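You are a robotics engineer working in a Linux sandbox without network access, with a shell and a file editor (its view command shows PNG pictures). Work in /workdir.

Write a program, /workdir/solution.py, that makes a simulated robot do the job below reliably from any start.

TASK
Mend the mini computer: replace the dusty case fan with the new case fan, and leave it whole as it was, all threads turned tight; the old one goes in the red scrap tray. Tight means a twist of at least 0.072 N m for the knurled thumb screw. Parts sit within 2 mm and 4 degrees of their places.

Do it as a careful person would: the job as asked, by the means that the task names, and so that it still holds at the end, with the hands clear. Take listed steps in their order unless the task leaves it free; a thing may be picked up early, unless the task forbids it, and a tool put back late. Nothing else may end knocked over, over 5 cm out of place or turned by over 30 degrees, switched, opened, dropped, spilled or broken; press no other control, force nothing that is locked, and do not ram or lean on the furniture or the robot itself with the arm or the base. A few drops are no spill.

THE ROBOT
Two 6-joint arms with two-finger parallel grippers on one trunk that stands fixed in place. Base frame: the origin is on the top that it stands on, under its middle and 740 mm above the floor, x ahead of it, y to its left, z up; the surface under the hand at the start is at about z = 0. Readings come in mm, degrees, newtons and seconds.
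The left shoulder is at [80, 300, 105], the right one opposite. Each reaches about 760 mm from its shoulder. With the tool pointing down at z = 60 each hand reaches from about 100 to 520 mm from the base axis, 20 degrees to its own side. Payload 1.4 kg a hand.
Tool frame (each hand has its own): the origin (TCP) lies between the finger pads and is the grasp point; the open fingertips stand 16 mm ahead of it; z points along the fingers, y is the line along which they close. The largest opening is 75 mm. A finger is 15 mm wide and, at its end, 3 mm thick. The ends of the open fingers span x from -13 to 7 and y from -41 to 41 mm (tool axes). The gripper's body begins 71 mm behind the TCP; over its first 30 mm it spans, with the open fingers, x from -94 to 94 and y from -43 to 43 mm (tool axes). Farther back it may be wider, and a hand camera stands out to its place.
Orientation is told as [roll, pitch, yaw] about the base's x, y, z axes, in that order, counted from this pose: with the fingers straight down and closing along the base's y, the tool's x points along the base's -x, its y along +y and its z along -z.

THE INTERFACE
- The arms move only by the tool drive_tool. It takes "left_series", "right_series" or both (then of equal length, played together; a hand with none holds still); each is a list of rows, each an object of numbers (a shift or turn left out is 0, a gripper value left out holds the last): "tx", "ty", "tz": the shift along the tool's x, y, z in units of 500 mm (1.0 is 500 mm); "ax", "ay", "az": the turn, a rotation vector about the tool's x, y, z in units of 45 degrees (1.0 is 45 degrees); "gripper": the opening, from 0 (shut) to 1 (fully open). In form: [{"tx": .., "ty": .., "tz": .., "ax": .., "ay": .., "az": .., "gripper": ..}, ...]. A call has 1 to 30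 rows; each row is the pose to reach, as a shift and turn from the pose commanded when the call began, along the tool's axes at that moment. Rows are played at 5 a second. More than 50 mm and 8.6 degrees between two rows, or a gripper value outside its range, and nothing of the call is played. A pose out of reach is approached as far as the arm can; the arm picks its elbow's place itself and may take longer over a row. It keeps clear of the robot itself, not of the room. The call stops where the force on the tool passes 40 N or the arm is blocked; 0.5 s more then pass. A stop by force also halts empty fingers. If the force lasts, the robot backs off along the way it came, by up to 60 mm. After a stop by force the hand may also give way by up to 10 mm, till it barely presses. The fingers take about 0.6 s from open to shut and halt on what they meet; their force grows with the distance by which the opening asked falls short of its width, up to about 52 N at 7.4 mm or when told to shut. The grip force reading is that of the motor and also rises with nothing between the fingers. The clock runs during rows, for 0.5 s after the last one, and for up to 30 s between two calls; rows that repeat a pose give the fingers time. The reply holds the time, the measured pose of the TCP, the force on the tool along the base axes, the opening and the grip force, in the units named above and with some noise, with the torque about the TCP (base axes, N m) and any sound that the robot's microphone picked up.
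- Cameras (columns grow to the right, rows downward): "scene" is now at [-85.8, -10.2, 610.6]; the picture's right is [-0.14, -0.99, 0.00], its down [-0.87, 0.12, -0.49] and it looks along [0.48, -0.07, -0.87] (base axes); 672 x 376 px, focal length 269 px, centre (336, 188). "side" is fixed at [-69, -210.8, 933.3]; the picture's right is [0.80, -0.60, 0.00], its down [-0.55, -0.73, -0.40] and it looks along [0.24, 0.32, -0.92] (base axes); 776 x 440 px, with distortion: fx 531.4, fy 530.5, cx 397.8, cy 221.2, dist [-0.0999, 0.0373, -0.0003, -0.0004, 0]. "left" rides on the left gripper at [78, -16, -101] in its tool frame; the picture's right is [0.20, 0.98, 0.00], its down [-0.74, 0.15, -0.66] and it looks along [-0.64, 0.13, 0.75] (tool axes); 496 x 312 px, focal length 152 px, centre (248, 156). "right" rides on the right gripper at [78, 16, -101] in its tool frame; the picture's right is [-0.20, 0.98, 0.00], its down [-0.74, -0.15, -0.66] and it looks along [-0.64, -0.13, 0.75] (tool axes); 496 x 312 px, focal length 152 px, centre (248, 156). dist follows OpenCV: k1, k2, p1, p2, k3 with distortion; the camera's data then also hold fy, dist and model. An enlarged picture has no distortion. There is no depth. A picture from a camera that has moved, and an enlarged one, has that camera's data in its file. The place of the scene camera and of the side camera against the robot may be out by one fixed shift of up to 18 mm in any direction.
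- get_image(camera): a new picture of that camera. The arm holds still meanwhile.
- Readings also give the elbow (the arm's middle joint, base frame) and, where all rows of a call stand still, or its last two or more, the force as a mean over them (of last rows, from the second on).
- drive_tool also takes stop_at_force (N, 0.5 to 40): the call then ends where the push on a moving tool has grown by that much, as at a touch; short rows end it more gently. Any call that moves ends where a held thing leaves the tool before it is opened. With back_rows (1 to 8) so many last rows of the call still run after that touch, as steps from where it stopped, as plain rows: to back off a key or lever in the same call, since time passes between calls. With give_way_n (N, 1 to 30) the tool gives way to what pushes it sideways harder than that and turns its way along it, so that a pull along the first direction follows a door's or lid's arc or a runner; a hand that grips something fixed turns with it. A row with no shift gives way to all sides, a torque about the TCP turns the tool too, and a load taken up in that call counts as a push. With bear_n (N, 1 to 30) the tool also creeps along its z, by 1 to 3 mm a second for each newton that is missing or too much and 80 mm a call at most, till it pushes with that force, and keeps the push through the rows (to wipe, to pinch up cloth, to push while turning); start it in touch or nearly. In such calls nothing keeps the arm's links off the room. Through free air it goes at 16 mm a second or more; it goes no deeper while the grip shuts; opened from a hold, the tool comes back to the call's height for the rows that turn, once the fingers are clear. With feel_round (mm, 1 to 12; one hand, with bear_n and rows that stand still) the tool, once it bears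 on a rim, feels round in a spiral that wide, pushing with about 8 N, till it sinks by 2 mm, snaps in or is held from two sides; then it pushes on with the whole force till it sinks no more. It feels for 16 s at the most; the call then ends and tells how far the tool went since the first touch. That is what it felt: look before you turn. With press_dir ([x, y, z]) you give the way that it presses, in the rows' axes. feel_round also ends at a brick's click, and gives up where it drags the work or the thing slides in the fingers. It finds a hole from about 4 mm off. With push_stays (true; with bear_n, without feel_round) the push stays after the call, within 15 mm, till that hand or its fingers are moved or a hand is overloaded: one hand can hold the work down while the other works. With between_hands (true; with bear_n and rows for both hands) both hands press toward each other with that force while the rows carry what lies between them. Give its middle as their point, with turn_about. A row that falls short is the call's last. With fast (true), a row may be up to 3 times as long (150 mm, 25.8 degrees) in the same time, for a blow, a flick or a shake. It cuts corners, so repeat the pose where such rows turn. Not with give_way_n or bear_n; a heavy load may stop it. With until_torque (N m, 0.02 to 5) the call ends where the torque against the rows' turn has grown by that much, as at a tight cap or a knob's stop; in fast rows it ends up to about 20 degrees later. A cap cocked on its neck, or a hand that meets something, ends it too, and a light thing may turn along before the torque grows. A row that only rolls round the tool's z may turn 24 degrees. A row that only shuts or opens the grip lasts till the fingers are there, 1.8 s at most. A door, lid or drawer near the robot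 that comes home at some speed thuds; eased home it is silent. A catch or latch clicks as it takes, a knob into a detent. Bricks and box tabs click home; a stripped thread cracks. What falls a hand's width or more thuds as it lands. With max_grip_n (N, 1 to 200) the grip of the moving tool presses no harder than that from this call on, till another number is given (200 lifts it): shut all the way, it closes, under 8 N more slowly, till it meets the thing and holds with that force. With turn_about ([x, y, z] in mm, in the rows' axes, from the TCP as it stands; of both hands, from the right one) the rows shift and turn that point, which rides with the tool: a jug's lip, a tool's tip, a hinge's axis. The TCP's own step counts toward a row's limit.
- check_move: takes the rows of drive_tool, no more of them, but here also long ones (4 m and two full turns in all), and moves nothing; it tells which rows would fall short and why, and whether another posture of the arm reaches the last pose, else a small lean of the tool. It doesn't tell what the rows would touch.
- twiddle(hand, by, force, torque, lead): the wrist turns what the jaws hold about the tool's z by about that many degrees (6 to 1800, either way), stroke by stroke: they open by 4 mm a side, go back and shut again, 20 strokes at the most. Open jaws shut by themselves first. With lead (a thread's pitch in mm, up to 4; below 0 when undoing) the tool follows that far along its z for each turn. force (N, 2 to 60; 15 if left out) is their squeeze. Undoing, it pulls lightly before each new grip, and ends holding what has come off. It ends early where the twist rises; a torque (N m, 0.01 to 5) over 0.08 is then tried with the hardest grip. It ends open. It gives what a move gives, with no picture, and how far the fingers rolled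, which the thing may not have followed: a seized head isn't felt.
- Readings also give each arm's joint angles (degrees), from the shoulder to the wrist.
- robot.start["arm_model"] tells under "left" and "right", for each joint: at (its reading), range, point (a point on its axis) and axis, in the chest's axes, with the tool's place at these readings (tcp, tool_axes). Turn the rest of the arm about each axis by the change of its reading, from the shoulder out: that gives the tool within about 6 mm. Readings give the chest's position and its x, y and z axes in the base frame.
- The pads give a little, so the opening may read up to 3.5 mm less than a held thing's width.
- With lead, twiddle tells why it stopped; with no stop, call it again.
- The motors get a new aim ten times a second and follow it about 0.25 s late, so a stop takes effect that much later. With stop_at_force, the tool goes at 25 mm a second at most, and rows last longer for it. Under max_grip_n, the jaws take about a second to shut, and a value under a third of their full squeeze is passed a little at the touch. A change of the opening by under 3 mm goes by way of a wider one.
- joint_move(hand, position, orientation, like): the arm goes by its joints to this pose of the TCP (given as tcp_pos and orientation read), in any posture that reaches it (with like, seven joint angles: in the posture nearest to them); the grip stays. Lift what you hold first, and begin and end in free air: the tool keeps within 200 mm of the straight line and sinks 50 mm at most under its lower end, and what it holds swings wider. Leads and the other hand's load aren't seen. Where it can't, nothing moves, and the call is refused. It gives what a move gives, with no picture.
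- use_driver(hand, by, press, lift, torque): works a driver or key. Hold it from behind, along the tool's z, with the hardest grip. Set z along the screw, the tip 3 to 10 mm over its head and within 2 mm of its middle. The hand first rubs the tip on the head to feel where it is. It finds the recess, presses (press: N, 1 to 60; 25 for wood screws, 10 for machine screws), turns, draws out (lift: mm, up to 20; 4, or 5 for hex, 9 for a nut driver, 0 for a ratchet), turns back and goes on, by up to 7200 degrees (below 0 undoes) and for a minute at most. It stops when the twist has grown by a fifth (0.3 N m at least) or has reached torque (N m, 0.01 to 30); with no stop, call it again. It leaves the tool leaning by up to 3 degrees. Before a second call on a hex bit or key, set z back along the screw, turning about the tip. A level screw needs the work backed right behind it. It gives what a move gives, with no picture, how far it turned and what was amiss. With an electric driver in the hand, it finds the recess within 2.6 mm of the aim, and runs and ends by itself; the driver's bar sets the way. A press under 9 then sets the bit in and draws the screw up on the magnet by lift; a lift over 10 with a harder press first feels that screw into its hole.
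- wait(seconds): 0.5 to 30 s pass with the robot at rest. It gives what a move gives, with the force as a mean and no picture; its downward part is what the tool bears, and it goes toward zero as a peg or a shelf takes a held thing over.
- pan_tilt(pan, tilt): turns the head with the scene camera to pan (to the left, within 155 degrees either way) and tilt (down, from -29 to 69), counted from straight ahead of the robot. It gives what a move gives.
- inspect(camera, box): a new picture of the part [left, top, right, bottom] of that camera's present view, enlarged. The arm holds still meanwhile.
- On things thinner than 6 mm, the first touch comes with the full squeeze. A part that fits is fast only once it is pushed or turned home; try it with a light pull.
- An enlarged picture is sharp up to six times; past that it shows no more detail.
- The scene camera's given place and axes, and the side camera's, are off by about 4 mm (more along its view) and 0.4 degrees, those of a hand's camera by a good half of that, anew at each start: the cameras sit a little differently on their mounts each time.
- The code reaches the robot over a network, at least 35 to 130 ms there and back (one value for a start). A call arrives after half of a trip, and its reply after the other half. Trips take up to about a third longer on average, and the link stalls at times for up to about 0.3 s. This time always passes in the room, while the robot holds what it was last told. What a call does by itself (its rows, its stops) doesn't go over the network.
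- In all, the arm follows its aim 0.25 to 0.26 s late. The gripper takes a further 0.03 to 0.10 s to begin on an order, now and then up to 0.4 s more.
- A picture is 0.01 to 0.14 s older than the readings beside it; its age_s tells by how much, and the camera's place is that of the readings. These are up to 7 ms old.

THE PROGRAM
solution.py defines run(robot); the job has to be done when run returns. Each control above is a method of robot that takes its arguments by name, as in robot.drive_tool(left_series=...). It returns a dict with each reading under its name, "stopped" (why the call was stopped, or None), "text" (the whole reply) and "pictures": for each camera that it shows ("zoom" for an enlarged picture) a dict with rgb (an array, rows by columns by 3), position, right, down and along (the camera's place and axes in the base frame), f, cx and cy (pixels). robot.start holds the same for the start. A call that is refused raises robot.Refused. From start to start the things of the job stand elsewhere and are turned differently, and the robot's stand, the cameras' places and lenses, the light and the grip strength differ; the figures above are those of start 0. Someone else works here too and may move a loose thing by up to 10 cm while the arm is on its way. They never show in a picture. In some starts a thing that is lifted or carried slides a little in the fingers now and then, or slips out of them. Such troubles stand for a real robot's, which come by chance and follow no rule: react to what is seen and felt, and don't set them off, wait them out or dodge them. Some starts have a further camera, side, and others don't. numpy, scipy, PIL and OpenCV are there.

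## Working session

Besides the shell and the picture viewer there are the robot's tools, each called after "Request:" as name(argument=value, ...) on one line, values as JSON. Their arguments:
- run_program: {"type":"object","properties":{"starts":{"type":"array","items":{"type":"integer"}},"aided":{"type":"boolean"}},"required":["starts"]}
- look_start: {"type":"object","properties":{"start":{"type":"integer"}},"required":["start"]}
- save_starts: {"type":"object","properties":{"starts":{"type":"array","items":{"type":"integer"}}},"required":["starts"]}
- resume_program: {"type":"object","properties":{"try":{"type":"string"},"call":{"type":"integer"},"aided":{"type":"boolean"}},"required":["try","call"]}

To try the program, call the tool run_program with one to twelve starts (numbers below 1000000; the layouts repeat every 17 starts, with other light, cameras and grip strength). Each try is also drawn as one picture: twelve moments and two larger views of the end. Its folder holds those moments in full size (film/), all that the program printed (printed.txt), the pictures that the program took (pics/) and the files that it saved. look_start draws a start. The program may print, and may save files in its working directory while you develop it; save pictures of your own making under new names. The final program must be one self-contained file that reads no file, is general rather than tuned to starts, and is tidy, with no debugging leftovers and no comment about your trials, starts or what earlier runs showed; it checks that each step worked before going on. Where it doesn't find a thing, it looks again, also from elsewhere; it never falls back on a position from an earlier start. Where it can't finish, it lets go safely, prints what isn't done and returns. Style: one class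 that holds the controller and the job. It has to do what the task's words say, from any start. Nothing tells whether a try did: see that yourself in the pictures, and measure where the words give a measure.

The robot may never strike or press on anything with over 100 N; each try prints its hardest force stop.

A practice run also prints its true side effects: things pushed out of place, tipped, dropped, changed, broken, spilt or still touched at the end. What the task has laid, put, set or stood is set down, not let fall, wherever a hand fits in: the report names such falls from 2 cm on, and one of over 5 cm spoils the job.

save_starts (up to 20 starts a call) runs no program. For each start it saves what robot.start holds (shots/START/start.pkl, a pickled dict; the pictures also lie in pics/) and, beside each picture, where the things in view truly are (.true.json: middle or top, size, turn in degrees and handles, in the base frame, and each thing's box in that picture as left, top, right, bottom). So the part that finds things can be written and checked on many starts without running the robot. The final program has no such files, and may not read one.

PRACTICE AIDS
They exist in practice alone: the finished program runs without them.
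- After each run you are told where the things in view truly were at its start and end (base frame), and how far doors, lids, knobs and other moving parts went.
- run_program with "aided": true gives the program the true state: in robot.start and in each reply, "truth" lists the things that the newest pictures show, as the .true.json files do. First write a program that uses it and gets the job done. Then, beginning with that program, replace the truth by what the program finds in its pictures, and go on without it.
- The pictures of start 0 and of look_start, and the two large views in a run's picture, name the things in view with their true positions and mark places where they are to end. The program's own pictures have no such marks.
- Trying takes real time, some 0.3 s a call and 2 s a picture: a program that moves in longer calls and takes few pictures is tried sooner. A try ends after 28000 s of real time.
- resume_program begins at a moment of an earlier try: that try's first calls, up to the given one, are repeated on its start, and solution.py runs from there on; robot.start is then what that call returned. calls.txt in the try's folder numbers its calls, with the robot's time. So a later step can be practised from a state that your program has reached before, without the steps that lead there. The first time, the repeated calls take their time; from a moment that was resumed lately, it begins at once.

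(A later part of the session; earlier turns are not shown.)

```bash
cd /workdir && sed -n 1,420p src/e_job.py
```

```text
# ---------------------------------------------------------------- the job

HOVER = 106.0                  # height of the TCP on its way across the table
FAIR, SURE = 0.6, 0.8          # shares of a model's edges found in the picture
CELL = 4.0                     # size of a square of the table's map
TABLE = np.dstack([*np.mgrid[-120:600:CELL, -680:680:CELL], np.zeros((180, 340))])
SLOTS = {"left": slice(0, 6), "right": slice(6, 12), "scene": slice(12, 18), "case": slice(18, 21)}


class FanSwap:
    """Steers the arms by sight and does the job. A step that fails raises RuntimeError."""

    def __init__(self, robot):
        self.robot = robot
        self.now = dict(robot.start)
        self.arms = {side: make_arm(robot.start, side) for side in ("left", "right")}
        self.lenses = {name: make_view(robot.start["pictures"][name]) for name in ("left", "right", "scene")}
        self.case, self.lid, self.screw, self.tray = make_case(), make_lid(), make_screw(), make_tray()
        self.bridge, self.duct, self.old_fan, self.new_fan = make_bridge(), make_duct(), make_old_fan(), make_new_fan()
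        self.top = self.lid        # what shows where the computer is: its lid or its open case
        self.heights = None
        # A Kalman filter over the arms' joint errors, the scene camera's error and the case's x, y and yaw.
        self.state = np.zeros(21)
        self.doubt = np.diag(np.square([1.8, 1.5, 1.5, 2, 2.5, 2.5] * 2 + [10, 10, 10, 0.4, 0.4, 0.4, 999, 999, 999.0]))

    # ------------------------------------------------------------ moving

    def tool(self, arm):
        """Where the hand truly is, as far as known."""
        return chain(arm, arm.links + self.state[SLOTS[arm.side]])[0]

    def opening(self, arm):
        return self.now[arm.side + "_opening"]

    def aims_for(self, arm, poses):
        """What to command for these true poses, each joint led by its friction and play; and the last lead."""
        errors, slack = self.state[SLOTS[arm.side]], FRICTION + PLAY
        joints, lead, aims = arm.links, arm.lead, []
        for pose in poses:
            wanted = solve(arm, pose, joints + errors) - errors
            joints, lead = wanted, np.clip(lead + 4 * (wanted - joints), -slack, slack)
            aims.append(chain(arm, joints + lead)[0])
        return aims, lead

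    def play(self, arm, rows, **options):
        self.now.update(self.robot.drive_tool(**{arm.side + "_series": rows}, **options))
        motors = solve(arm, read_pose(self.now, arm.side), read_joints(self.now, arm.side))
        arm.links = np.clip(arm.links, motors - PLAY, motors + PLAY)

    def drive(self, arm, poses, settle=4, **options):
        """Take the hand through the poses; tells why it was stopped, if it was."""
        aims, arm.lead = self.aims_for(arm, poses)
        aims = [aim for a, b in zip([arm.aim] + aims, aims) for aim in straight(a, b, 48, 8.4)] + aims[-1:] * settle
        for first in range(0, len(aims), 30):
            self.play(arm, rows_for(arm.aim, aims[first:first + 30]), **options)
            arm.aim = aims[first:first + 30][-1]
            if self.now["stopped"]:
                arm.aim, arm.lead = read_pose(self.now, arm.side), np.zeros(6)
                return self.now["stopped"]
        return None

    def fly(self, arm, poses):
        """Move through free air; part of what the hand misses is taken into account from now on."""
        stopped = self.drive(arm, poses)
        miss = gap(poses[-1], self.tool(arm))
        if not stopped:
            arm.aim = moved(arm.aim, miss if norm(miss) > 6 else 0.4 * miss)
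        if stopped or norm(miss) > 20:
            raise RuntimeError(f"the {arm.side} arm did not arrive: {stopped or 'it fell short'}")

    def glide(self, arm, goal):
        self.fly(arm, straight(self.tool(arm), goal, 12))

    def feel(self, arm, goal):
        """Move in short, slow stages; tells whether something held the hand back."""
        way, poses = gap(self.tool(arm), goal)[:3], straight(self.tool(arm), goal, 2)
        for stage in (poses[first:first + 3] for first in range(0, len(poses), 3)):
            if self.drive(arm, stage, 1, stop_at_force=22) or gap(self.tool(arm), stage[-1])[:3] @ way > 3.2 * norm(way):
                return True
        return False

    def hover(self, arm):
        """The height at which the hand, and what it holds, clears the things on the table."""
        if not arm.held:
            return HOVER
        return 70 + hull_of(arm.held, arm.in_hand)[:, 2].max()

    def rise(self, arm):
        self.glide(arm, at_height(self.tool(arm), self.hover(arm)))

    def way_to(self, arm, goal):
        """The way to the goal, or to the place above it, high enough to clear what is on the table."""
        start = self.tool(arm)
        above, goal = (at_height(pose, max(pose[2, 3], self.hover(arm))) for pose in (start, goal))
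        rising = straight(start, above, 12) + [above] * 2 if above[2, 3] > start[2, 3] + 4 else []
        return rising + across_table(arm, above, goal, 20 if arm.held else 30)

    def travel(self, arm, goal):
        self.fly(arm, self.way_to(arm, goal))

    def can_reach(self, arm, goal):
        way = self.way_to(arm, goal)
        aims, _ = self.aims_for(arm, way[::4] + [way[-1], goal])
        return "fall short" not in self.robot.check_move(**{arm.side + "_series": rows_for(arm.aim, aims)})["text"]

    def rest(self, arm):
        """Swing the arm out to its side, out of the scene camera's view of the table."""
        goal = around(arm, 200, 70 * arm.outward, 165)
        if norm(gap(self.tool(arm), goal)) > 30:
            self.travel(arm, goal)

    def open_to(self, arm, opening):
        self.play(arm, [{"gripper": min(opening / 75, 1.0)}] * 2)

    def pinch(self, arm, item, force):
        self.play(arm, [{"gripper": 0.0}] * 2, max_grip_n=force)
        return self.grips(arm, item)

    def grips(self, arm, item):
        return abs(self.opening(arm) - item.width) < 3.5

    # ------------------------------------------------------------ seeing

    def view(self, camera, points=None):
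        """A new picture, enlarged about the points; `slopes` tell how the filter's errors move its `pivot`."""
        lens, arm, errors = self.lenses[camera], self.arms.get(camera), self.state[SLOTS[camera]]
        if arm:
            pivot, slopes = chain(arm, arm.links + errors)
            pose, hulls = pivot @ arm.mount, [apply(pivot, hull) for hull in finger_hulls(self.opening(arm))]
        else:
            pose = pivot = moved(lens.pose, errors)
            slopes, hulls = np.eye(6), []
        size = np.array(lens.hidden.shape[::-1], float)
        low, high = np.zeros(2), size
        if points is not None:
            pixels = np.clip(project(SimpleNamespace(**{**vars(lens), "pose": pose}), points), 0, size)
            low, high = pixels.min(axis=0), pixels.max(axis=0)
        half = size / 2 * np.clip(((high - low) / size).max(), 1 / 6, 1)
        middle = np.clip((low + high) / 2, half, size - half)
        picture = self.robot.inspect(camera=camera, box=np.r_[middle - half, middle + half].tolist())["pictures"]["zoom"]
        view = behind(make_view(picture, pose), hulls)
        view.camera, view.pivot, view.slopes = camera, pivot[:3, 3], slopes
        return view

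    def learn(self, view, fit):
        """Feed a sight of the computer to the filter, and correct the view and the fit by what it has learnt."""
        own, (x, y, yaw) = SLOTS[view.camera], self.state[SLOTS["case"]]
        miss = gap(fit.pose, frame((x, y, 0), yaw) @ self.top.seat)
        slopes = np.zeros((6, len(self.state)))
        slopes[:, own] = view.slopes
        slopes[:3] += np.radians(np.cross(slopes[3:].T, fit.pose[:3, 3] - view.pivot)).T
        slopes[[0, 1, 5], SLOTS["case"]] = -np.eye(3)
        noise = fit.doubt + np.diag(np.square([0.6, 0.6, 0.6, 0.3, 0.3, 0.2])) * (1 + min(norm(miss) / 12, 2) ** 2)
        self.loosen(view.camera, 0.03 if view.camera in self.arms else 0)
        for slid in (0.05, 3, 100):
            doubt = self.doubt + np.diag([0] * 18 + [slid ** 2] * 3)
            spread = slopes @ doubt @ slopes.T + noise
            if miss @ np.linalg.solve(spread, miss) < 40:
                gain = doubt @ slopes.T @ inv(spread)
                self.state, self.doubt = self.state + gain @ miss, doubt - gain @ spread @ gain.T
                step = view.slopes @ (gain @ miss)[own]
                view.pose, fit.pose = moved(view.pose, step, view.pivot), moved(fit.pose, step, view.pivot)
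                return
        self.loosen(view.camera, 0.3)

    def loosen(self, slot, amount):
        """Tell the filter that these values may have changed by about so much."""
        self.doubt[SLOTS[slot], SLOTS[slot]] += amount ** 2 * np.eye(len(self.state[SLOTS[slot]]))

    def sight(self, camera, item, leeways):
        """Fit a thing near where it was last seen, with growing leeway; gives the view, or None if it isn't there."""
        arm, sights = self.arms.get(camera), []
        for leeway in leeways:
            view = self.view(camera, hull_of(item, item.pose, 6 + 6 * leeway))
            if arm and arm.held and arm.held is not item:
                view = behind(view, [hull_of(arm.held, self.tool(arm) @ arm.in_hand)])
            sights.append((find(view, item, item.pose, *leeway * np.array([6, 2, 2.5, 1.2])), view))
            if sights[-1][0].share > SURE:
                break
        fit, view = max(sights, key=lambda sight: sight[0].share)
        if fit.share < FAIR:
            return None
        if item is self.top:
            self.learn(view, fit)
            self.case.pose = fit.pose @ inv(item.seat)
        item.pose = fit.pose
        return view

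    def look(self, camera, item, leeways=(1, 3)):
        view = self.sight(camera, item, leeways)
        if not view:
            raise RuntimeError(f"the {item.name} is not where it was")
        return view

    def outlooks(self):
        """Wide views of the table: the scene camera's first, then the hands' from several places."""
        yield self.view("scene")
        for arm in self.arms.values():
            for direction in (30, -20, -60):
                self.travel(arm, around(arm, 200, direction * arm.outward, 165))
                yield self.view(arm.side)
            self.rest(arm)

    def search(self, item, levels):
        """Look for a thing all over the table, lying at one of these heights."""
        rivals = [other for other in (self.case, self.old_fan, self.new_fan) if other is not item and other.size[0] == item.size[0]]
        for view in self.outlooks():
            for z in levels:
                fits = [find(view, item, frame((240, y, z)), 300, 180, 6, 3) for y in (-280, 280)]
                for rough in sorted(fits, key=lambda fit: -fit.share):
                    near = self.view(view.camera, hull_of(item, rough.pose, 25))
                    fit, *others = [find(near, each, rough.pose, 20, 10, 12, 10) for each in [item] + rivals]
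                    if fit.share > max([0.7] + [other.share for other in others]):
                        item.pose = fit.pose
                        return self.clear_view()
        raise RuntimeError(f"the {item.name} cannot be found")

    def locate(self, item, levels=(0, 20, 40, 58)):
        """Find a thing with the scene camera, wherever it has got to."""
        if item.pose is None or not self.sight("scene", item, (1.5, 4)):
            self.search(item, levels)
            if item is self.lid:
                self.orient_lid()
            if item is self.top:
                self.state[SLOTS["case"]] = *item.pose[:2, 3], yaw_of(item.pose)
                self.loosen("case", 100)
                self.look("scene", item)

    def orient_lid(self):
        """The lid's outline is square: the thumb screw tells which corner is which."""
        view = self.view("scene", hull_of(self.lid, self.lid.pose, 25))
        turned = [self.lid.pose @ frame(yaw=yaw) for yaw in (0, 90, 180, 270)]
        shares = [find(view, self.screw, pose @ inv(self.lid.seat) @ self.screw.seat, 9, 0, 1, 1).share for pose in turned]
        if max(shares) < 0.5:
            raise RuntimeError("the thumb screw is not in the lid")
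        self.lid.pose = turned[np.argmax(shares)]

    def clear_view(self):
        for arm in self.arms.values():
            self.rest(arm)

    def survey(self):
        self.clear_view()
        self.locate(self.top, [self.top.seat[2, 3]])
        self.locate(self.tray, [0])

    def map_table(self, *items):
        """How high things stand on the table, the items left out; what is not known counts as tall."""
        view = self.view("scene")
        pixels = project(view, TABLE)
        colour = np.log(cv2.remap(view.smooth, pixels.astype(np.float32), None, cv2.INTER_LINEAR) + 1)
        beyond = [(abs(apply(inv(box.pose), TABLE)) - box.size / 2)[..., :2].max(axis=2) for box in (self.case, self.tray)]
        colour -= np.median(colour[(beyond[0] > 10) & (beyond[0] < 90)], axis=0)
        shade = colour.mean(axis=2)
        bare = (norm(colour - shade[..., None], axis=2) < 0.045) & (abs(shade) < 0.25)
        bare |= ~in_sight(behind(view, [hull_of(item, item.pose) for item in items]), pixels)
        self.heights = np.where(bare & in_sight(view, pixels), 0.0, 140.0)
        for distance, rim, floor in zip(beyond, (58, 30), (15, 4)):
            self.heights[distance < CELL] = rim
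            self.heights[distance < -3 - CELL] = floor

    # ------------------------------------------------------------ getting ready

    def wake(self, arm):
        """Lift the hand clear, and find from its own fingers how its camera truly sits."""
        self.glide(arm, at_height(self.tool(arm), 172) @ frame(axes=rotation((0, -12, 0))))
        self.open_to(arm, 75)
        self.glide(arm, around(arm, 200, 0, 165))
        edges, brightest = finger_edges(self.opening(arm)), 0
        for direction, roll in ((-20, 0), (-45, -40), (-45, -70), (0, 40), (40, 0), (70, 40)):
            self.travel(arm, around(arm, 200, direction * arm.outward, 165, roll * arm.outward))
            view = self.view(arm.side, apply(self.tool(arm), corners_of(-35, 12, -58, 58, -25, 20)))
            view.smooth = brightest = np.maximum(brightest, view.smooth)
            view.pose, view.hidden = arm.mount, 0 * view.hidden
            fit = max((refine(view, np.eye(4), edges, (3, 3, 3, 0.01, 0.01, 0.01), (14, 10, 7, 5, 3, 2, 2), frame((x, y, 0)))
                       for x in (-3, 0, 3) for y in (-3, 0, 3)), key=lambda fit: fit.hits)
            if fit.share > SURE:
                break
        if fit.share < FAIR:
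            raise RuntimeError(f"the {arm.side} camera does not show its fingers")
        arm.mount = inv(fit.pose) @ arm.mount
        self.rest(arm)

    def calibrate(self, arm):
        """Look at the computer from several sides, so that the filter learns the arm's errors."""
        reach, direction = bearing(arm, self.case.pose[:3, 3])
        reach = min(reach - 20, 350)
        for back, z, roll, leeway in ((20, 130, 0, 5), (0, 115, -75, 2), (0, 115, 75, 2), (80, 150, 0, 2)):
            self.travel(arm, around(arm, reach - back, direction + roll / 15, z, roll))
            self.look(arm.side, self.top, (leeway, 7))
        self.rest(arm)

    # ------------------------------------------------------------ choosing grasps and places

    def crowding(self, item, hand):
        """How badly the open fingers, and far less the gripper above them, would meet other things."""
        body, *fingers = (np.vstack([hull, (hull[:, None] + hull).reshape(-1, 3) / 2]) for hull in finger_hulls(item.width + 12))
        total = 0.0
        for points, weight in ((apply(hand, body), 0.5), (apply(hand, np.vstack(fingers)), 40)):
            i, j = np.rint((points[:, :2] - TABLE[0, 0, :2]) / CELL).astype(int).T
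            heights = self.heights[np.clip(i, 0, TABLE.shape[0] - 1), np.clip(j, 0, TABLE.shape[1] - 1)]
            total += weight * np.mean(heights > np.maximum(points[:, 2], 5))
        return total

    def effort(self, arm, item, grip, goal):
        return strain(arm, goal @ grip) + norm(gap(item.pose, goal)) / 300

    def plan(self, item, goals):
        """The arm, grip and goal with which the item is moved most easily."""
        options = []
        for arm in self.arms.values():
            for grip in item.grips:
                taking = strain(arm, item.pose @ grip) + self.crowding(item, item.pose @ grip)
                costs = [taking + self.effort(arm, item, grip, goal) for goal in goals]
                for k in np.argsort(costs)[:12]:
                    options.append((costs[k] + self.crowding(item, goals[k] @ grip), arm, grip, goals[k]))
        for cost, arm, grip, goal in sorted(options, key=lambda option: option[0]):
            if cost < 30 and self.can_reach(arm, item.pose @ grip) and self.can_reach(arm, goal @ grip):
                return arm, grip, goal
        raise RuntimeError(f"no hand can take the {item.name} to its place")

    def free_places(self, item):
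        """Poses on the bare table with room all round."""
        places = []
        for yaw in (0, 90):
            room = (abs(rotation((0, 0, yaw)) @ item.size)[:2] + 50) / CELL
            taken = cv2.dilate(self.heights, np.ones(room.astype(int) | 1), borderValue=1)
            for point in TABLE[::3, ::3][taken[::3, ::3] == 0]:
                places += [frame(point, yaw), frame(point, yaw + 180)]
        return places

    # ------------------------------------------------------------ handling the parts

    def see_held(self, arm):
        """Measure how the thing lies in the fingers now."""
        item = arm.held
        item.pose = self.tool(arm) @ arm.in_hand
        if not self.grips(arm, item):
            raise RuntimeError(f"the {item.name} has slipped out of the fingers")
        self.look(arm.side, item, (1, 3, 8))
        arm.in_hand = inv(self.tool(arm)) @ item.pose

    def pick(self, arm, item, grip):
        self.open_to(arm, item.width + 11)
        self.travel(arm, item.pose @ grip)
        self.look(arm.side, item, (2, 5))
        for _ in range(5):
            self.glide(arm, item.pose @ raised(grip, 14))
            self.look(arm.side, item)
            if norm(gap(self.tool(arm), item.pose @ raised(grip, 14))) < 2:
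                break
        self.feel(arm, item.pose @ grip)
        if norm(gap(self.tool(arm), item.pose @ grip)) > 4 or not self.pinch(arm, item, 25):
            raise RuntimeError(f"the fingers did not get the {item.name}")
        arm.held, arm.in_hand = item, inv(self.tool(arm)) @ item.pose
        self.top = self.case
        self.lift(arm)
        self.see_held(arm)

    def lift(self, arm):
        """Draw the held thing gently off its pins."""
        self.loosen("case", 2)
        if self.feel(arm, raised(self.tool(arm), arm.held.entry + 3)):
            raise RuntimeError(f"the {arm.held.name} does not come up")

    def let_go(self, arm):
        """Ease off, open, rise, and look where the thing has come to lie."""
        item, arm.held = arm.held, None
        item.pose = self.tool(arm) @ arm.in_hand
        self.drive(arm, [raised(self.tool(arm), 0.3)])
        self.open_to(arm, item.width + 9)
        self.loosen("case", 2)
        self.glide(arm, at_height(self.tool(arm), min(self.tool(arm)[2, 3] + 50, HOVER)))

    def set_down(self, arm, goal):
        """Lower the held thing, level, till it rests on what is below."""
        self.glide(arm, raised(goal, 30) @ inv(arm.in_hand))
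        self.see_held(arm)
        self.feel(arm, raised(goal, -12) @ inv(arm.in_hand))
        if (self.tool(arm) @ arm.in_hand)[2, 3] > goal[2, 3] + 7:
            raise RuntimeError(f"something is in the way under the {arm.held.name}")
        self.let_go(arm)

    def seat_of(self, item):
        return nearest(alike(item, self.case.pose @ item.seat), item.pose)

    def misfit(self, item):
        """How far the item's ends are beside its seat, how far it is above it, and how much it is tilted."""
        local = inv(self.seat_of(item)) @ item.pose
        aside = np.hypot(norm(local[:2, 3]), np.radians(yaw_of(local)) * item.size.max() / 2)
        return aside, local[2, 3], tilt_of(local)

    def seated(self, item):
        aside, above, tilt = self.misfit(item)
        return aside < 1.8 and abs(above) < 1.8 and np.radians(tilt) * item.size.max() < 3.5

    def over_seat(self, arm, height):
        return raised(self.seat_of(arm.held), height) @ inv(arm.in_hand)

    def see_both(self, arm):
        """Measure the held thing and the case, which the lid would hide."""
        self.see_held(arm)
        if arm.held is not self.lid:
            self.look(arm.side, self.case)

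    def insert(self, arm):
        """Line the held thing up just above its pins and lower it; where it catches, lift it and try a little aside."""
        item = arm.held
        self.see_both(arm)
        self.glide(arm, self.over_seat(arm, item.entry + 8))
        for aside in ((0, 0), (0.8, 0), (-0.8, 0), (0, 0.7), (0, -0.7), (1.4, 0), (-1.4, 0)):
            shift = frame((*aside, 0))
            for tolerance in np.arange(0.5, 1.2, 0.07):
                self.see_both(arm)
                goal = self.over_seat(arm, item.entry + 3) @ shift
                if norm(gap(self.tool(arm), goal) * (1, 1, 0.2, 0.3, 0.3, 1)) < tolerance:
                    break
                self.glide(arm, goal)
            self.feel(arm, self.over_seat(arm, -3) @ shift)
            self.loosen("case", 1)
```

```bash
cd /workdir && sed -n 421,900p src/e_job.py; cat build.py
```

```text
            self.see_both(arm)
            if self.seated(item):
                return self.let_go(arm)
            self.feel(arm, self.over_seat(arm, item.entry + 3))
        raise RuntimeError(f"the {item.name} does not go into its seat")

    def back_off(self):
        """Take the hands up, and set down on a free place what one of them still holds."""
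        for arm in self.arms.values():
            item = arm.held = arm.held if arm.held and self.grips(arm, arm.held) else None
            if self.tool(arm)[2, 3] < self.hover(arm) - 4:
                if not item:
                    self.open_to(arm, self.opening(arm) + 6)
                self.rise(arm)
            if item:
                self.map_table()
                goal = min(self.free_places(item), key=lambda place: self.effort(arm, item, inv(arm.in_hand), place))
                self.travel(arm, goal @ inv(arm.in_hand))
                self.feel(arm, raised(goal, -12) @ inv(arm.in_hand))
                self.let_go(arm)

    # ------------------------------------------------------------ the steps

    def find_part(self, item):
        self.survey()
        if item.pose is None and item is not self.new_fan:
            item.pose = self.case.pose @ item.seat
        if item is not self.top:
            self.locate(item)
        self.map_table(item)

    def set_aside(self, item):
        self.find_part(item)
        arm, grip, goal = self.plan(item, self.free_places(item))
        self.pick(arm, item, grip)
        self.travel(arm, goal @ inv(arm.in_hand))
        self.set_down(arm, goal)
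        self.look(arm.side, item)

    def scrap(self, item):
        self.find_part(item)
        floor = raised(np.eye(4), 4)
        arm, grip, goal = self.plan(item, alike(item, levelled(self.tray.pose, 0) @ floor))
        self.pick(arm, item, grip)
        self.travel(arm, goal @ inv(arm.in_hand))
        self.look(arm.side, self.tray, (2, 5))
        self.set_down(arm, nearest(alike(item, self.tray.pose @ floor), goal))
        self.look(arm.side, item)
        if norm(apply(inv(self.tray.pose), item.pose[:3, 3])) > 25:
            raise RuntimeError(f"the {item.name} is not in the tray")

    def build_in(self, item):
        self.find_part(item)
        arm, grip, goal = self.plan(item, alike(item, self.case.pose @ item.seat))
        if item is self.lid:
            self.travel(arm, goal @ grip)
            self.look(arm.side, self.case, (2, 5))
        self.pick(arm, item, grip)
        self.travel(arm, goal @ inv(arm.in_hand))
        self.insert(arm)
        if item is not self.lid:
            self.look(arm.side, self.case)
        self.look(arm.side, item)
        if not self.seated(item):
            raise RuntimeError(f"the {item.name} does not sit in its place")
        if item is self.lid:
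            self.top = self.lid

    def screw_rise(self):
        """How far the thumb screw stands above its tight place, by the scene camera."""
        self.survey()
        view = self.look("scene", self.lid)
        seat = self.case.pose @ self.screw.seat
        fit = max((refine(view, seat, self.screw.looks[0], (0.01, 1, 9, 0.01, 0.01, 0.01), (6, 5, 5), raised(seat, z))
                   for z in range(0, 12, 2)), key=lambda fit: fit.hits)
        return fit.pose[2, 3] - seat[2, 3]

    def over_screw(self, arm, rise, roll):
        """The hand's pose on the screw's head, rolled from the middle of the wrist's range."""
        hand = raised(self.case.pose @ self.screw.seat @ self.screw.grips[0], rise)
        return moved(hand, np.r_[0, 0, 0, self.case.pose[:3, 2] * (bearing(arm, hand[:3, 3])[1] + roll - yaw_of(hand))])

    def stroke(self, arm, rise, first, last, **options):
        """Grip the head at one roll and turn it to another; tells why the turn was stopped, and the twist at its end."""
        here = self.tool(arm)
        if norm(gap(here, self.over_screw(arm, rise, 0))[:3]) > 8:
            self.open_to(arm, 30)
            self.travel(arm, self.over_screw(arm, rise, first))
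            self.look(arm.side, self.lid)
            self.glide(arm, self.over_screw(arm, rise + 15, first))
            if self.feel(arm, self.over_screw(arm, rise, first)):
                raise RuntimeError("the fingers do not get round the thumb screw")
        else:
            roll = wrapped(yaw_of(here) - bearing(arm, here[:3, 3])[1])
            self.fly(arm, [self.over_screw(arm, rise, r) for r in np.linspace(roll, first, int(abs(first - roll) / 7.5) + 2)[1:]])
        self.look(arm.side, self.lid)
        for _ in range(2):
            if norm(gap(self.tool(arm), self.over_screw(arm, rise, first))[:3]) > 1:
                self.glide(arm, self.over_screw(arm, rise, first))
        if not self.pinch(arm, self.screw, 30):
            raise RuntimeError("the fingers did not get the thumb screw")
        rolls = np.linspace(first, last, int(abs(last - first) / 7) + 2)[1:]
        stopped = self.drive(arm, [self.over_screw(arm, rise + PITCH * (r - first) / 360, r) for r in rolls], 0, **options)
        twist = self.now[arm.side + "_wrist_torque"][2]
        self.open_to(arm, 27)
        self.loosen("case", 2)
        return stopped, twist

    def screw_arm(self):
        return min(self.arms.values(), key=lambda arm: abs(bearing(arm, self.over_screw(arm, 0, 0)[:3, 3])[0] - 280))

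    def undo_screw(self):
        """Turn the screw out till it has been seen twice at the top of its thread."""
        rises = [self.screw_rise()]
        for _ in range(4):
            for height in np.arange(np.clip(rises[-1], 0, THREAD - 1), THREAD, PITCH / 2):
                self.stroke(self.screw_arm(), height, -90, 90)
            rises.append(self.screw_rise())
            if min(rises[-2:]) > THREAD - 0.8:
                return
        raise RuntimeError("the thumb screw does not come up")

    def tighten_screw(self):
        rise = self.screw_rise()
        arm = self.screw_arm()
        for height in np.arange(rise, -1.5, -PITCH / 2):
            stopped, twist = self.stroke(arm, max(height, 0), 90, -90, until_torque=0.12)
            if stopped:
                break
        for _ in range(2):
            stopped, twist = self.stroke(arm, 0, 12, -12)
        if self.screw_rise() > 1:
            raise RuntimeError("the thumb screw is not down")

    def persist(self, step, *items):
        for tries_left in range(5, -1, -1):
            try:
                return step(*items)
            except (RuntimeError, self.robot.Refused) as trouble:
                print(f"{trouble}")
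                self.back_off()
                if not tries_left:
                    raise

    def get_ready(self):
        for arm in self.arms.values():
            self.wake(arm)
        self.survey()
        self.locate(self.new_fan, [0])
        for arm in self.arms.values():
            self.calibrate(arm)

    def steps(self):
        return [("find the things", self.get_ready),
                ("undo the thumb screw", self.undo_screw),
                *((f"take off the {item.name}", self.set_aside, item) for item in (self.lid, self.bridge, self.duct)),
                ("put the dusty fan in the scrap tray", self.scrap, self.old_fan),
                *((f"fit the {item.name}", self.build_in, item) for item in (self.new_fan, self.duct, self.bridge, self.lid)),
                ("tighten the thumb screw", self.tighten_screw)]

    def run(self):
        steps = self.steps()
        while steps:
            try:
                self.persist(*steps[0][1:])
            except (RuntimeError, self.robot.Refused):
                print("Not done: " + "; ".join(step[0] for step in steps))
                return
            steps.pop(0)


def run(robot):
    FanSwap(robot).run()
import sys,glob,base64,pickle,zlib
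from types import SimpleNamespace
# build.py final | dev [last] | resume run step [last]
src=''.join(open(f).read() for f in sorted(glob.glob('/workdir/src/[a-z]_*.py'))); a=sys.argv[1:]
if a[0]!='final':
    res=None; last=None
    if a[0]=='dev' and len(a)>1: last=int(a[1])
    if a[0]=='resume':
        b=open(f'/workdir/runs/{a[1]}/state{a[2]}.bin','rb').read(); res=(int(a[2]),base64.b64encode(b).decode()); print('call',pickle.loads(zlib.decompress(b))['calls'])
        if len(a)>3: last=int(a[3])
    src+=open('/workdir/dev/log.py').read()+f'RESUME={res!r}\nLAST={last!r}\n'
open('/workdir/solution.py','w').write(src); compile(src,'s','exec')
```

```bash
cd /workdir && cat dev/log.py; cat ed.py; cat L R; cat show.py; cat lib.py; ls runs | tail -20; nproc; free -g; df -h /workdir | tail -1
```

```text
# ================= development wrapper (not part of the final program)
import pickle, time, os, base64, zlib, traceback
np.set_printoptions(precision=2, suppress=True, linewidth=220)
LOG = open('log.txt', 'w')
D = SimpleNamespace(calls=0, pics=0, clock=0, truth=None, depth=0, views=[])
def log(*a): print(f'{D.calls:4d} {D.clock:6.0f}', ' ' * D.depth, *a, file=LOG, flush=True)
def ps(T): return f'({T[0,3]:.1f},{T[1,3]:.1f},{T[2,3]:.1f} y{yaw_of(T):.1f} t{tilt_of(T):.1f})'
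def short(a):
    if isinstance(a, np.ndarray) and a.shape == (4, 4): return ps(a)
    if isinstance(a, SimpleNamespace): return getattr(a, 'name', None) or getattr(a, 'side', None) or getattr(a, 'camera', '?')
    if isinstance(a, (list, tuple)): return '[' + ','.join(short(x) for x in a) + ']' if len(a) < 6 else f'[{len(a)}]'
    if isinstance(a, float): return f'{a:.2f}'
    return str(a)
KEYS = ('case fan', 'computer', 'thumb', 'duct', 'bridge', 'tray')
def truth():
    if D.truth: log('TRUTH', '; '.join(f"{t['name'].replace('case fan', '').split()[-1][:5]}{[int(c) for c in t['centre']]}y{t['yaw']:.0f}" + (f"t{t['tilt']}" if t['tilt'] else '') for t in D.truth if 'centre' in t and any(k in t['name'] for k in KEYS)))
class Spy:
    def __init__(s, r): s.r = r; s.start = r.start; s.Refused = r.Refused
    def __getattr__(s, n):
        def f(**k):
            r = getattr(s.r, n)(**k)
            if n != 'check_move' or COUNT_CHECKS: D.calls += 1
            D.clock = r.get('clock', D.clock); D.truth = r.pop('truth', D.truth)
            if n == 'check_move' and 'short' in r['text']: log('check', r['text'][:170])
            if n == 'drive_tool':
                h = 'left' if 'left_series' in k else 'right'
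                ex = [l for l in r['text'].split('\n') if not l.startswith(('left', 'right', 'chest', 'head', 'clock'))]
                log('.', h[0], len(k[h + '_series']), {a: b for a, b in k.items() if 'series' not in a} or '', r[h + '_tcp_pos'], 'F', r[h + '_force'], 'Tz', r[h + '_wrist_torque'][2], 'o', r[h + '_opening'], ('!! ' + ' '.join(ex)) if ex else '')
            return r
        return f
COUNT_CHECKS = True
_find = find
def find(view, item, guess, *a):
    t = time.process_time(); fit = _find(view, item, guess, *a)
    log('fit', view.n, view.camera, item.name, f'r{a[0]:.0f} share {fit.share:.2f} hits {fit.hits:.0f}/{len(fit.edges)}', ps(fit.pose), 'd', gap(guess, fit.pose).round(1), f'{time.process_time()-t:.1f}s')
    D.views.append((view.n, view.pose.copy(), view.f, view.centre, np.packbits(view.hidden), item.name, guess, a, fit.pose.copy(), fit.edges.astype(np.float32)))
    return fit
class Dev(FanSwap):
    def view(s, *a):
        v = FanSwap.view(s, *a); v.n = D.calls; cv2.imwrite(f'v{v.n:04d}.png', v.rgb[..., ::-1]); return v
    def learn(s, view, fit):
        FanSwap.learn(s, view, fit); log('learn', s.state[SLOTS[view.camera]], s.state[18:])
def traced(n):
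    g = getattr(FanSwap, n)
    def f(s, *a, **k):
        if n in ENTER: log(n.upper(), *map(short, a), k or '')
        D.depth += 1
        try: r = g(s, *a, **k)
        except Exception as e:
            if not getattr(e, 'told', 0): log('RAISED', n, repr(e)); e.told = 1; truth()
            raise
        finally: D.depth -= 1
        if r is not None and n != 'feel': log(n, '->', short(r))
        if n in ('glide', 'feel'): log(n, 'HELD' if r else 'miss', gap(a[1], s.tool(a[0])).round(1))
        if n in ('stroke', 'insert', 'screw_rise', 'set_aside', 'scrap', 'build_in', 'pick'): truth()
        if n == 'wake': log('mount', a[0].mount[:3, 3])
        return r
    setattr(Dev, n, f)
ENTER = 'wake calibrate search pick let_go set_down insert back_off set_aside scrap build_in stroke undo_screw tighten_screw survey'.split()
for n in ENTER + 'plan misfit screw_rise glide feel'.split():
    if hasattr(FanSwap, n): traced(n)
def dump(job):
    d = {k: v for k, v in vars(job).items() if k not in ('robot', 'lenses', 'now', 'steps', 'persist') and not hasattr(v, 'looks')}
    d['poses'] = {k: v.pose for k, v in vars(job).items() if hasattr(v, 'looks') and k not in ('top', 'robot')}; d['topname'] = job.top.name
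    d['lens'] = {k: (v.pose, v.f, v.centre, v.hidden.shape) for k, v in job.lenses.items()}; d['calls'] = D.calls
    return zlib.compress(pickle.dumps(d))
def run(robot):
    job = Dev(Spy(robot)); first = 0
    if RESUME:
        first = RESUME[0]; d = pickle.loads(zlib.decompress(base64.b64decode(RESUME[1])))
        for k, p in d.pop('poses').items(): getattr(job, k).pose = p
        job.top = job.lid if d.pop('topname') == 'lid' else job.case; D.calls = d.pop('calls')
        job.lenses = {k: SimpleNamespace(pose=p, f=f, centre=c, hidden=np.zeros(s, np.uint8)) for k, (p, f, c, s) in d.pop('lens').items()}
        vars(job).update(d)
    steps = job.steps(); persist = job.persist; count = [first]
    job.steps = lambda: steps[first:LAST]
    def marked(*a):
        log('STEP', count[0], steps[count[0]][0]); open(f'state{count[0]}.bin', 'wb').write(dump(job)); count[0] += 1; return persist(*a)
    job.persist = marked
    try: job.run()
    except Exception: log(traceback.format_exc()); raise
    finally: log('END'); truth(); open('views.bin', 'wb').write(zlib.compress(pickle.dumps(D.views)))
def sub(f,a,b,n=1):
    p=f'/workdir/{f}' if '/' in f else __import__('glob').glob(f'/workdir/src/{f}_*.py')[0]; s=open(p).read()
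    assert s.count(a)==n,(s.count(a),a); open(p,'w').write(s.replace(a,b))
def fn(f,name,new):
    import re,glob
    p=glob.glob(f'/workdir/src/{f}_*.py')[0]; s=open(p).read()
    m=re.search(r'^( *)def '+name+r'\(.*\n(?:(?:\1 +.*)?\n)*',s,re.M); old=m.group(0); body=old.rstrip('\n')
    open(p,'w').write(s[:m.start()]+((new.strip('\n')+old[len(body):]) if new else '')+s[m.end():])
#!/bin/bash
# L run-glob [from to] : condensed log; V=1 keeps moves
d=/workdir/runs/$1; [ -d $d ] || d=$(ls -d /workdir/runs/$1* | tail -1)
awk -v a=${2:-0} -v b=${3:-99999} '($1+0>=a && $1+0<=b) || $1 !~ /^[0-9]+$/' $d/log.txt | if [ -z "$V" ]; then awk '$3!="." || /!!/'; else cat; fi | sed -E 's/ +/ /g; s/\[ /[/g; s/ \]/]/g; s/, /,/g' | cut -c1-${W:-210}
#!/bin/bash
# R run k n : the n log lines before the k-th RAISED
V=$V ./L $1 | grep -v " learn \| feel -> \|TRUTH\| SURVEY" | awk -v k=$2 -v n=$3 '{a[NR]=$0} /RAISED/{c++; if(c==k){for(i=NR-n;i<=NR;i++)print a[i]; exit}}' | sed -E 's/^ ?([0-9]+) [0-9]+ (fit [0-9]+ )?/\1 /; s/ [0-9.]+s$//; s/stop_at_force/sf/; s/share //; s/hits //; s/: the force on the tool changed.*//' | cut -c1-${W:-150}
from lib import *
# show.py run cols scale n1 n2 ...   (F=1 refit, G=gain)
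R=loadviews(sys.argv[1]); ims=[]; k=float(sys.argv[3]); G=float(os.environ.get('G',1))
if os.path.exists("pics/m.png"): os.remove("pics/m.png")
for n in map(int,sys.argv[4:]):
    while not os.path.exists(f"{R[0].d}/v{n:04d}.png") and n<3000: n+=1
    rs=[r for r in R if r.n==n]
    if not rs: im=cv2.resize(np.clip(cv2.imread(f'{R[0].d}/v{n:04d}.png')*G,0,255).astype(np.uint8),None,fx=k,fy=k)
    else:
        r=rs[-1]; v=getview(r); P,E=r.fit,r.edges
        if os.environ.get('F'): f=find(v,models()[r.name],r.guess,*r.args); P,E=f.pose,f.edges; print(n,f.share,P[:3,3],tilt_of(P))
        im=drawfit(v,P,E,k,G)
    cv2.putText(im,str(n),(3,14),0,0.5,(0,255,0),1); ims.append(im)
grid(ims,int(sys.argv[2]))
import pickle,glob,json,sys,os
for f in ('a_geom','b_models','c_vis','d_arm'):
    if os.path.exists(f'/workdir/src/{f}.py'): exec(open(f'/workdir/src/{f}.py').read())
np.set_printoptions(precision=2,suppress=True,linewidth=200)
def read_pose(st,h):
    r,p,y=st[h+'_orientation']; return frame(st[h+'_tcp_pos'],axes=rotation((0,0,y))@rotation((0,p,0))@rotation((r,0,0)))@DOWN
def loadrec(run):
    rec=pickle.load(open(f'/workdir/runs/{run}/rec.pkl','rb')); st={}; P={}
    for n,k,r in rec:
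        st.update(r)
        if k.get('tag'): P[k['tag']]=(list(r['pictures'].values())[0],dict(st))
    return P
def draw(v,items,k=1,gain=1):
    im=cv2.resize(np.clip(v.rgb[...,::-1]*float(gain),0,255).astype(np.uint8),None,fx=k,fy=k,interpolation=cv2.INTER_CUBIC)
    for T,E,col in items:
        px=project(v,apply(T,facing(v,T,E)[:,:3]))
        for u in (px[in_sight(v,px)]+.5)*k-.5: cv2.circle(im,(int(round(u[0]*8)),int(round(u[1]*8))),5,col,-1,cv2.LINE_AA,3)
    return im
def ortho(v,T,z,box,k,grid=10,gain=1):
    x=np.arange(box[1],box[0],-1/k); y=np.arange(box[3],box[2],-1/k)
    X,Y=np.meshgrid(x,y,indexing='ij'); uv=project(v,apply(T,np.dstack([X,Y,X*0+z]))).astype(np.float32)
    im=np.clip(cv2.remap(v.rgb,uv,None,cv2.INTER_CUBIC)[...,::-1]*float(gain),0,255).astype(np.uint8).copy()
    if grid:
      for a in range(-200,200,grid):
        for b in range(-200,200,grid): cv2.circle(im,(int((box[3]-b)*k),int((box[1]-a)*k)),2 if a==b==0 else 1,(255,0,255),-1)
    return im
def grid(ims,cols,out='/workdir/pics/m.png'):
    h=max(i.shape[0] for i in ims); w=max(i.shape[1] for i in ims); g=np.zeros(((len(ims)+cols-1)//cols*h,cols*w,3),np.uint8)
    for k,i in enumerate(ims): g[k//cols*h:k//cols*h+i.shape[0],k%cols*w:k%cols*w+i.shape[1]]=i
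    cv2.imwrite(out,g)
import zlib
def loadviews(run):
    d=sorted(glob.glob(f'/workdir/runs/{run}*'))[0]; out=[]
    for n,pose,f,c,h,name,guess,args,fp,E in pickle.loads(zlib.decompress(open(d+'/views.bin','rb').read())):
        out.append(SimpleNamespace(n=n,pose=pose,f=f,c=c,h=h,name=name,guess=guess,args=args,fit=fp,edges=E.astype(float),d=d))
    return out
def getview(r):
    rgb=cv2.imread(f'{r.d}/v{r.n:04d}.png')[...,::-1]; v=make_view(dict(rgb=rgb,f=r.f,cx=r.c[0]+.5,cy=r.c[1]+.5),r.pose)
    v.hidden=np.unpackbits(r.h)[:v.hidden.size].reshape(v.hidden.shape); return v
def models(): return {t.name:t for t in (make_lid(),make_case(),make_bridge(),make_duct(),make_new_fan(),make_old_fan(),make_tray(),make_screw())}
def drawfit(v,P,E,k=1,gain=1):
    im=draw(v,[],k,gain); pl,px,ac,st=match_edges(v,P,E,2)
    if len(pl):
        q=project(v,apply(P,pl)); ok=st*np.exp(-.5*((q-px)*ac).sum(1)**2)
        for u,o in zip((q+.5)*k-.5,ok): cv2.circle(im,(int(u[0]*8),int(u[1]*8)),6 if o>.6 else 10,(0,255,255) if o>.6 else (255,0,255),-1,cv2.LINE_AA,3)
    return im
014_start3
015_start10
015_start3
016_start3
017_start3
018_start3
019_start3
019_start7
020_start11
020_start14
020_start2
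020_start3
020_start5
020_start7
021_start1
021_start14
021_start4
021_start6
021_start8
021_start9
2
               total        used        free      shared  buff/cache   available
Mem:               3           0           3           0           0           3
Swap:              0           0           0
/dev/vda        252G  4.2G   78G   6% /
```

View /workdir/start0/pics/000_scene.png

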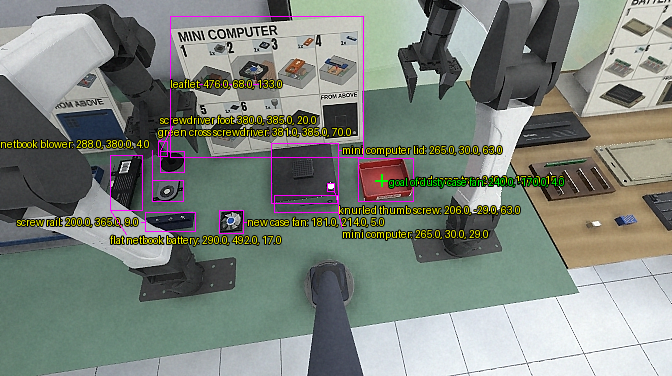

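```bash
cd /workdir && cat t2.py; ./L 021_start6 585 612 | cut -c1-170; G=1.8 python3 show.py 021_start6 2 1.3 593 594
```

```text
from lib import *
import time,collections
M={t.name:t for t in (make_lid(),make_case(),make_bridge(),make_duct(),make_new_fan(),make_old_fan(),make_tray(),make_screw())}
S=collections.defaultdict(list)
for run,hi in (('019_start3',540),('019_start7',70)):
  for r in loadviews(run):
    if r.n>hi or r.args[0]>100 or 450<r.n<510 or 70<r.n<125: continue
    v=getview(r); f=find(v,M[r.name],r.guess,*r.args); k='sc' if r.pose[2,3]>500 else 'h'; d=gap(f.pose,r.fit)
    if norm(d)>1.5 or f.share<0.72: print(r.n,k,r.name,r.args[0],f'{f.share:.2f} {f.hits:.0f}',f.pose[:3,3].round(1),f'{tilt_of(f.pose):.1f} was',r.fit[:3,3].round(1))
    else: S[k,r.name].append(f.share)
    if 'fan' in r.name: S[k,'cross '+r.name].append(find(v,M['new fan' if 'dusty' in r.name else 'dusty fan'],r.guess,*r.args).share)
for k,v in S.items(): print(k,len(v),np.percentile(v,[0,10,50,100]))
 585 956 glide miss [-0.5 -1.6 -0.5 -0.1 0.1 0.1]
 585 956 TRUTH new[243,-8,25]y-90; duct[274,-9,35]y-90; bridg[253,-21,49]y-90; lid[334,-409,11]y-90; screw[277,-467,13]y92t20; compu[265,-20,29]y-90; tray[240,-220,15]y-9
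 586 956 fit 586 right computer r6 share 0.94 hits 331/420 (255.7,-13.0,0.5 y0.7 t0.1) d [0.5 -0.4 0.8 -0. -0.1 0.1] 0.2s
 586 956 learn [0.86 0.3 1.22 0.76 0.64 3.37] [255.59 -12.98 0.7]
 587 956 fit 587 right drive bridge r6 share 0.80 hits 138/354 (243.6,-13.6,42.1 y0.6 t1.8) d [0.4 -0.4 0.9 0.2 -1.7 0.1] 0.2s
 588 956 fit 588 right drive bridge r18 share 0.85 hits 148/354 (243.6,-13.5,42.2 y0.5 t1.6) d [0.4 -0.4 1. 0.1 -1.5 0.] 0.3s
 588 956 misfit -> [0.50,-0.64,1.57]
 588 956 TRUTH new[243,-8,25]y-90; duct[274,-9,35]y-90; bridg[253,-21,49]y-90; lid[334,-409,11]y-90; screw[277,-467,13]y92t20; compu[265,-20,29]y-90; tray[240,-220,15]y-9
 588 956 STEP 9 fit the lid
 588 956 BUILD_IN lid 
 588 956 SURVEY 
 591 966 fit 591 scene computer r9 share 0.95 hits 400/420 (254.4,-13.3,0.1 y0.6 t0.2) d [-1.2 -0.3 -0.3 0. 0.2 -0.1] 0.3s
 591 966 learn [-4.08 2.5 -8.14 0.13 -0.03 0.4] [254.82 -13.08 0.63]
 592 966 fit 592 scene scrap tray r9 share 0.99 hits 117/236 (230.2,-212.2,4.5 y0.2 t0.7) d [0.1 0.2 -0.1 -0. -0. -0.] 0.1s
 593 966 fit 593 scene lid r9 share 0.52 hits 235/648 (326.5,-409.9,-4.5 y-0.2 t0.7) d [3.5 -3.2 -2.5 0.9 -0.8 -0.2] 0.2s
 594 966 fit 594 scene lid r24 share 0.53 hits 238/648 (327.4,-410.5,-5.5 y-0.2 t0.5) d [4.3 -3.8 -3.5 0.9 -1.2 -0.2] 0.2s
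 594 966 SEARCH lid [0,20,40,58] 
 595 966 fit 595 scene lid r300 share 0.53 hits 241/648 (277.1,-12.3,17.5 y0.4 t0.8) d [37.1 267.7 17.5 0.4 0.8 0.4] 4.3s
 595 966 fit 595 scene lid r300 share 0.53 hits 241/648 (277.1,-12.3,17.5 y90.4 t0.8) d [37.1 -292.3 17.5 0.9 0.3 90.4] 4.4s
 596 966 fit 596 scene lid r20 share 0.50 hits 227/648 (266.9,-12.6,32.3 y0.6 t0.9) d [-10.2 -0.3 14.8 -0.4 0.2 0.2] 0.3s
 596 966 fit 596 scene computer r20 share 0.95 hits 399/420 (254.5,-13.2,0.1 y0.6 t0.2) d [-22.6 -0.9 -17.4 -0.5 -0.6 0.2] 0.4s
 597 966 fit 597 scene lid r20 share 0.50 hits 227/648 (266.9,-12.6,32.3 y90.6 t0.9) d [-10.2 -0.3 14.7 -0.4 0.2 0.2] 0.3s
 597 966 fit 597 scene computer r20 share 0.87 hits 364/420 (254.4,-13.2,0.1 y90.6 t0.2) d [-22.6 -0.8 -17.4 -0.4 -0.6 0.2] 0.4s
 597 966 fit 595 scene lid r300 share 0.53 hits 242/648 (275.7,-12.4,19.7 y0.5 t1.2) d [35.7 267.6 -0.3 0.4 1.1 0.5] 4.5s
 597 966 fit 595 scene lid r300 share 0.53 hits 241/648 (275.7,-12.4,19.7 y-89.5 t1.2) d [35.7 -292.4 -0.3 -0.4 1.2 -89.5] 4.2s
 598 966 fit 598 scene lid r20 share 0.51 hits 229/648 (266.9,-12.6,32.3 y0.6 t1.0) d [-8.8 -0.3 12.6 -0.5 -0.1 0.1] 0.2s
 598 966 fit 598 scene computer r20 share 0.95 hits 400/420 (254.5,-13.2,0.1 y0.6 t0.2) d [-21.2 -0.8 -19.5 -0.5 -0.9 0.1] 0.4s
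 599 966 fit 599 scene lid r20 share 0.50 hits 226/648 (266.9,-12.6,32.3 y-89.4 t1.0) d [-8.8 -0.3 12.6 -0.6 -0.1 0.1] 0.2s
 599 966 fit 599 scene computer r20 share 0.88 hits 371/420 (254.4,-13.2,0.1 y-89.4 t0.2) d [-21.2 -0.8 -19.6 -0.5 -0.9 0.1] 0.4s
 599 966 fit 595 scene lid r300 share 0.53 hits 240/648 (274.2,-12.4,21.9 y90.5 t1.4) d [34.2 267.6 -18.1 1.4 0.8 90.5] 4.1s
 599 966 fit 595 scene lid r300 share 0.53 hits 240/648 (274.2,-12.4,21.9 y90.5 t1.4) d [34.2 -292.4 -18.1 1.4 0.8 90.5] 4.1s
 600 966 fit 600 scene lid r20 share 0.51 hits 229/648 (266.9,-12.6,32.3 y90.6 t1.0) d [-7.3 -0.2 10.4 -0.5 -0.4 0.1] 0.3s
 600 966 fit 600 scene computer r20 share 0.87 hits 364/420 (254.4,-13.2,0.2 y90.6 t0.2) d [-19.8 -0.7 -21.7 -0.4 -1.2 0.1] 0.4s
 601 966 fit 601 scene lid r20 share 0.52 hits 233/648 (266.9,-12.6,32.3 y90.6 t0.9) d [-7.3 -0.2 10.4 -0.4 -0.4 0.1] 0.3s
 601 966 fit 601 scene computer r20 share 0.87 hits 365/420 (254.4,-13.2,0.2 y90.6 t0.2) d [-19.8 -0.7 -21.7 -0.4 -1.2 0.1] 0.4s
 601 966 fit 595 scene lid r300 share 0.42 hits 188/648 (298.8,-375.9,39.6 y-88.5 t4.5) d [58.8 -95.9 -18.4 -1.5 4.8 -88.6] 3.7s
 601 966 fit 595 scene lid r300 share 0.53 hits 238/648 (272.8,-12.4,24.0 y0.6 t1.7) d [32.8 -292.4 -34. 0.6 1.7 0.6] 3.3s
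 602 966 fit 602 scene lid r20 share 0.50 hits 228/648 (266.9,-12.7,32.2 y0.6 t0.9) d [-5.9 -0.2 8.2 -0.6 -0.7 -0.] 0.3s
 602 966 fit 602 scene computer r20 share 0.95 hits 398/420 (254.5,-13.2,0.1 y0.6 t0.2) d [-18.3 -0.8 -23.9 -0.6 -1.5 -0.] 0.5s
 603 966 fit 603 scene lid r20 share 0.60 hits 270/648 (302.4,-379.4,33.6 y-89.0 t2.7) d [3.6 -3.6 -6. -0.8 -1.6 -0.4] 0.3s
 603 966 fit 603 scene computer r20 share 0.38 hits 161/420 (307.6,-382.9,-22.3 y-91.6 t3.3) d [8.8 -7. -61.9 -4.4 -1.6 -2.8] 0.4s
 605 1011 fit 605 left lid r300 share 0.13 hits 34/648 (549.7,24.9,0.1 y2.9 t0.1) d [309.7 304.9 0.1 -0.1 -0.1 2.9] 3.9s
 605 1011 fit 605 left lid r300 share 0.31 hits 130/648 (242.6,500.2,-9.9 y90.3 t1.2) d [2.6 220.2 -9.9 0.8 -1. 90.3] 4.3s
 606 1011 fit 606 left lid r20 share 0.31 hits 135/648 (241.5,503.0,-28.9 y90.3 t3.2) d [-1.1 2.8 -18.9 -4.4 0.2 -0.] 0.3s
 606 1011 fit 606 left computer r20 share 0.41 hits 150/420 (246.3,511.0,-17.7 y89.2 t8.2) d [3.7 10.8 -7.8 5.3 -4.9 -0.9] 0.3s
 607 1011 fit 607 left lid r20 share 0.12 hits 32/648 (556.7,32.5,2.1 y3.0 t3.3) d [7. 7.6 2. 3.4 -0. 0.] 0.2s
 607 1011 fit 607 left computer r20 share 0.02 hits 6/420 (550.5,41.1,-5.0 y-1.0 t9.3) d [0.8 16.2 -5.1 -8.7 -2.9 -3.8] 0.2s
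 607 1011 fit 605 left lid r300 share 0.11 hits 31/648 (514.5,43.9,20.1 y92.9 t0.1) d [274.5 323.9 0.1 -0. -0.1 92.9] 4.4s
 607 1011 fit 605 left lid r300 share 0.34 hits 127/648 (243.7,492.0,22.2 y-179.8 t3.9) d [3.7 212. 2.2 2.3 5.7 -179.7] 4.3s
 608 1011 fit 608 left lid r20 share 0.38 hits 134/648 (244.3,486.6,40.3 y180.0 t4.3) d [0.6 -5.4 18. 0.5 0.3 -0.3] 0.3s
 608 1011 fit 608 left computer r20 share 0.39 hits 128/420 (243.1,486.0,16.1 y-178.8 t2.7) d [-0.6 -6. -6.1 -1. 2.1 1.1] 0.4s
 609 1011 fit 609 left lid r20 share 0.11 hits 30/648 (521.6,49.5,22.8 y93.6 t1.9) d [7.1 5.6 2.7 1.7 -0.8 0.7] 0.2s
 609 1011 fit 609 left computer r20 share 0.02 hits 6/420 (516.1,59.5,15.3 y87.5 t8.7) d [1.6 15.5 -4.8 -7.8 -3.9 -5.6] 0.3s
 609 1011 fit 605 left lid r300 share 0.00 hits 0/648 (260.2,-272.4,40.0 y-13.9 t0.0) d [20.2 7.6 0. 0. -0. -13.9] 3.9s
 609 1011 fit 605 left lid r300 share 0.34 hits 127/648 (243.6,491.6,23.4 y-179.7 t3.5) d [3.6 211.6 -16.6 1.3 5.3 -179.6] 4.6s
 610 1011 fit 610 left lid r20 share 0.38 hits 135/648 (244.3,486.5,40.4 y180.0 t4.1) d [0.7 -5.1 17. 0.6 -0.3 -0.4] 0.3s
 610 1011 fit 610 left computer r20 share 0.39 hits 126/420 (238.1,508.5,7.2 y179.9 t5.9) d [-5.6 16.9 -16.2 0.7 5.1 -0.1] 0.4s
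 611 1011 fit 611 left lid r20 share 0.00 hits 0/648 (260.2,-272.4,40.0 y-13.9 t0.0) d [0. 0. 0. 0. 0. 0.] 0.2s
 611 1011 fit 611 left computer r20 share 0.00 hits 0/420 (260.2,-272.4,40.0 y-13.9 t0.0) d [0. 0. 0. 0. 0. 0.] 0.3s
 611 1011 fit 605 left lid r300 share 0.00 hits 0/648 (240.0,-280.0,58.0 y-0.0 t0.0) d [0. 0. 0. 0. 0. 0.] 4.1s
 611 1011 fit 605 left lid r300 share 0.44 hits 127/648 (245.0,475.1,66.4 y-89.2 t5.0) d [5. 195.1 8.4 -4.4 -3.4 -89.1] 4.4s
 612 1011 fit 612 left lid r20 share 0.39 hits 124/648 (245.1,474.6,64.6 y-89.8 t6.1) d [0.1 -0.6 -1.9 -1.1 -1.2 -0.6] 0.2s
 612 1011 fit 612 left computer r20 share 0.35 hits 116/420 (231.8,463.5,71.8 y-89.2 t9.4) d [-13.1 -11.6 5.3 -2.5 5.2 0.2] 0.4s
```

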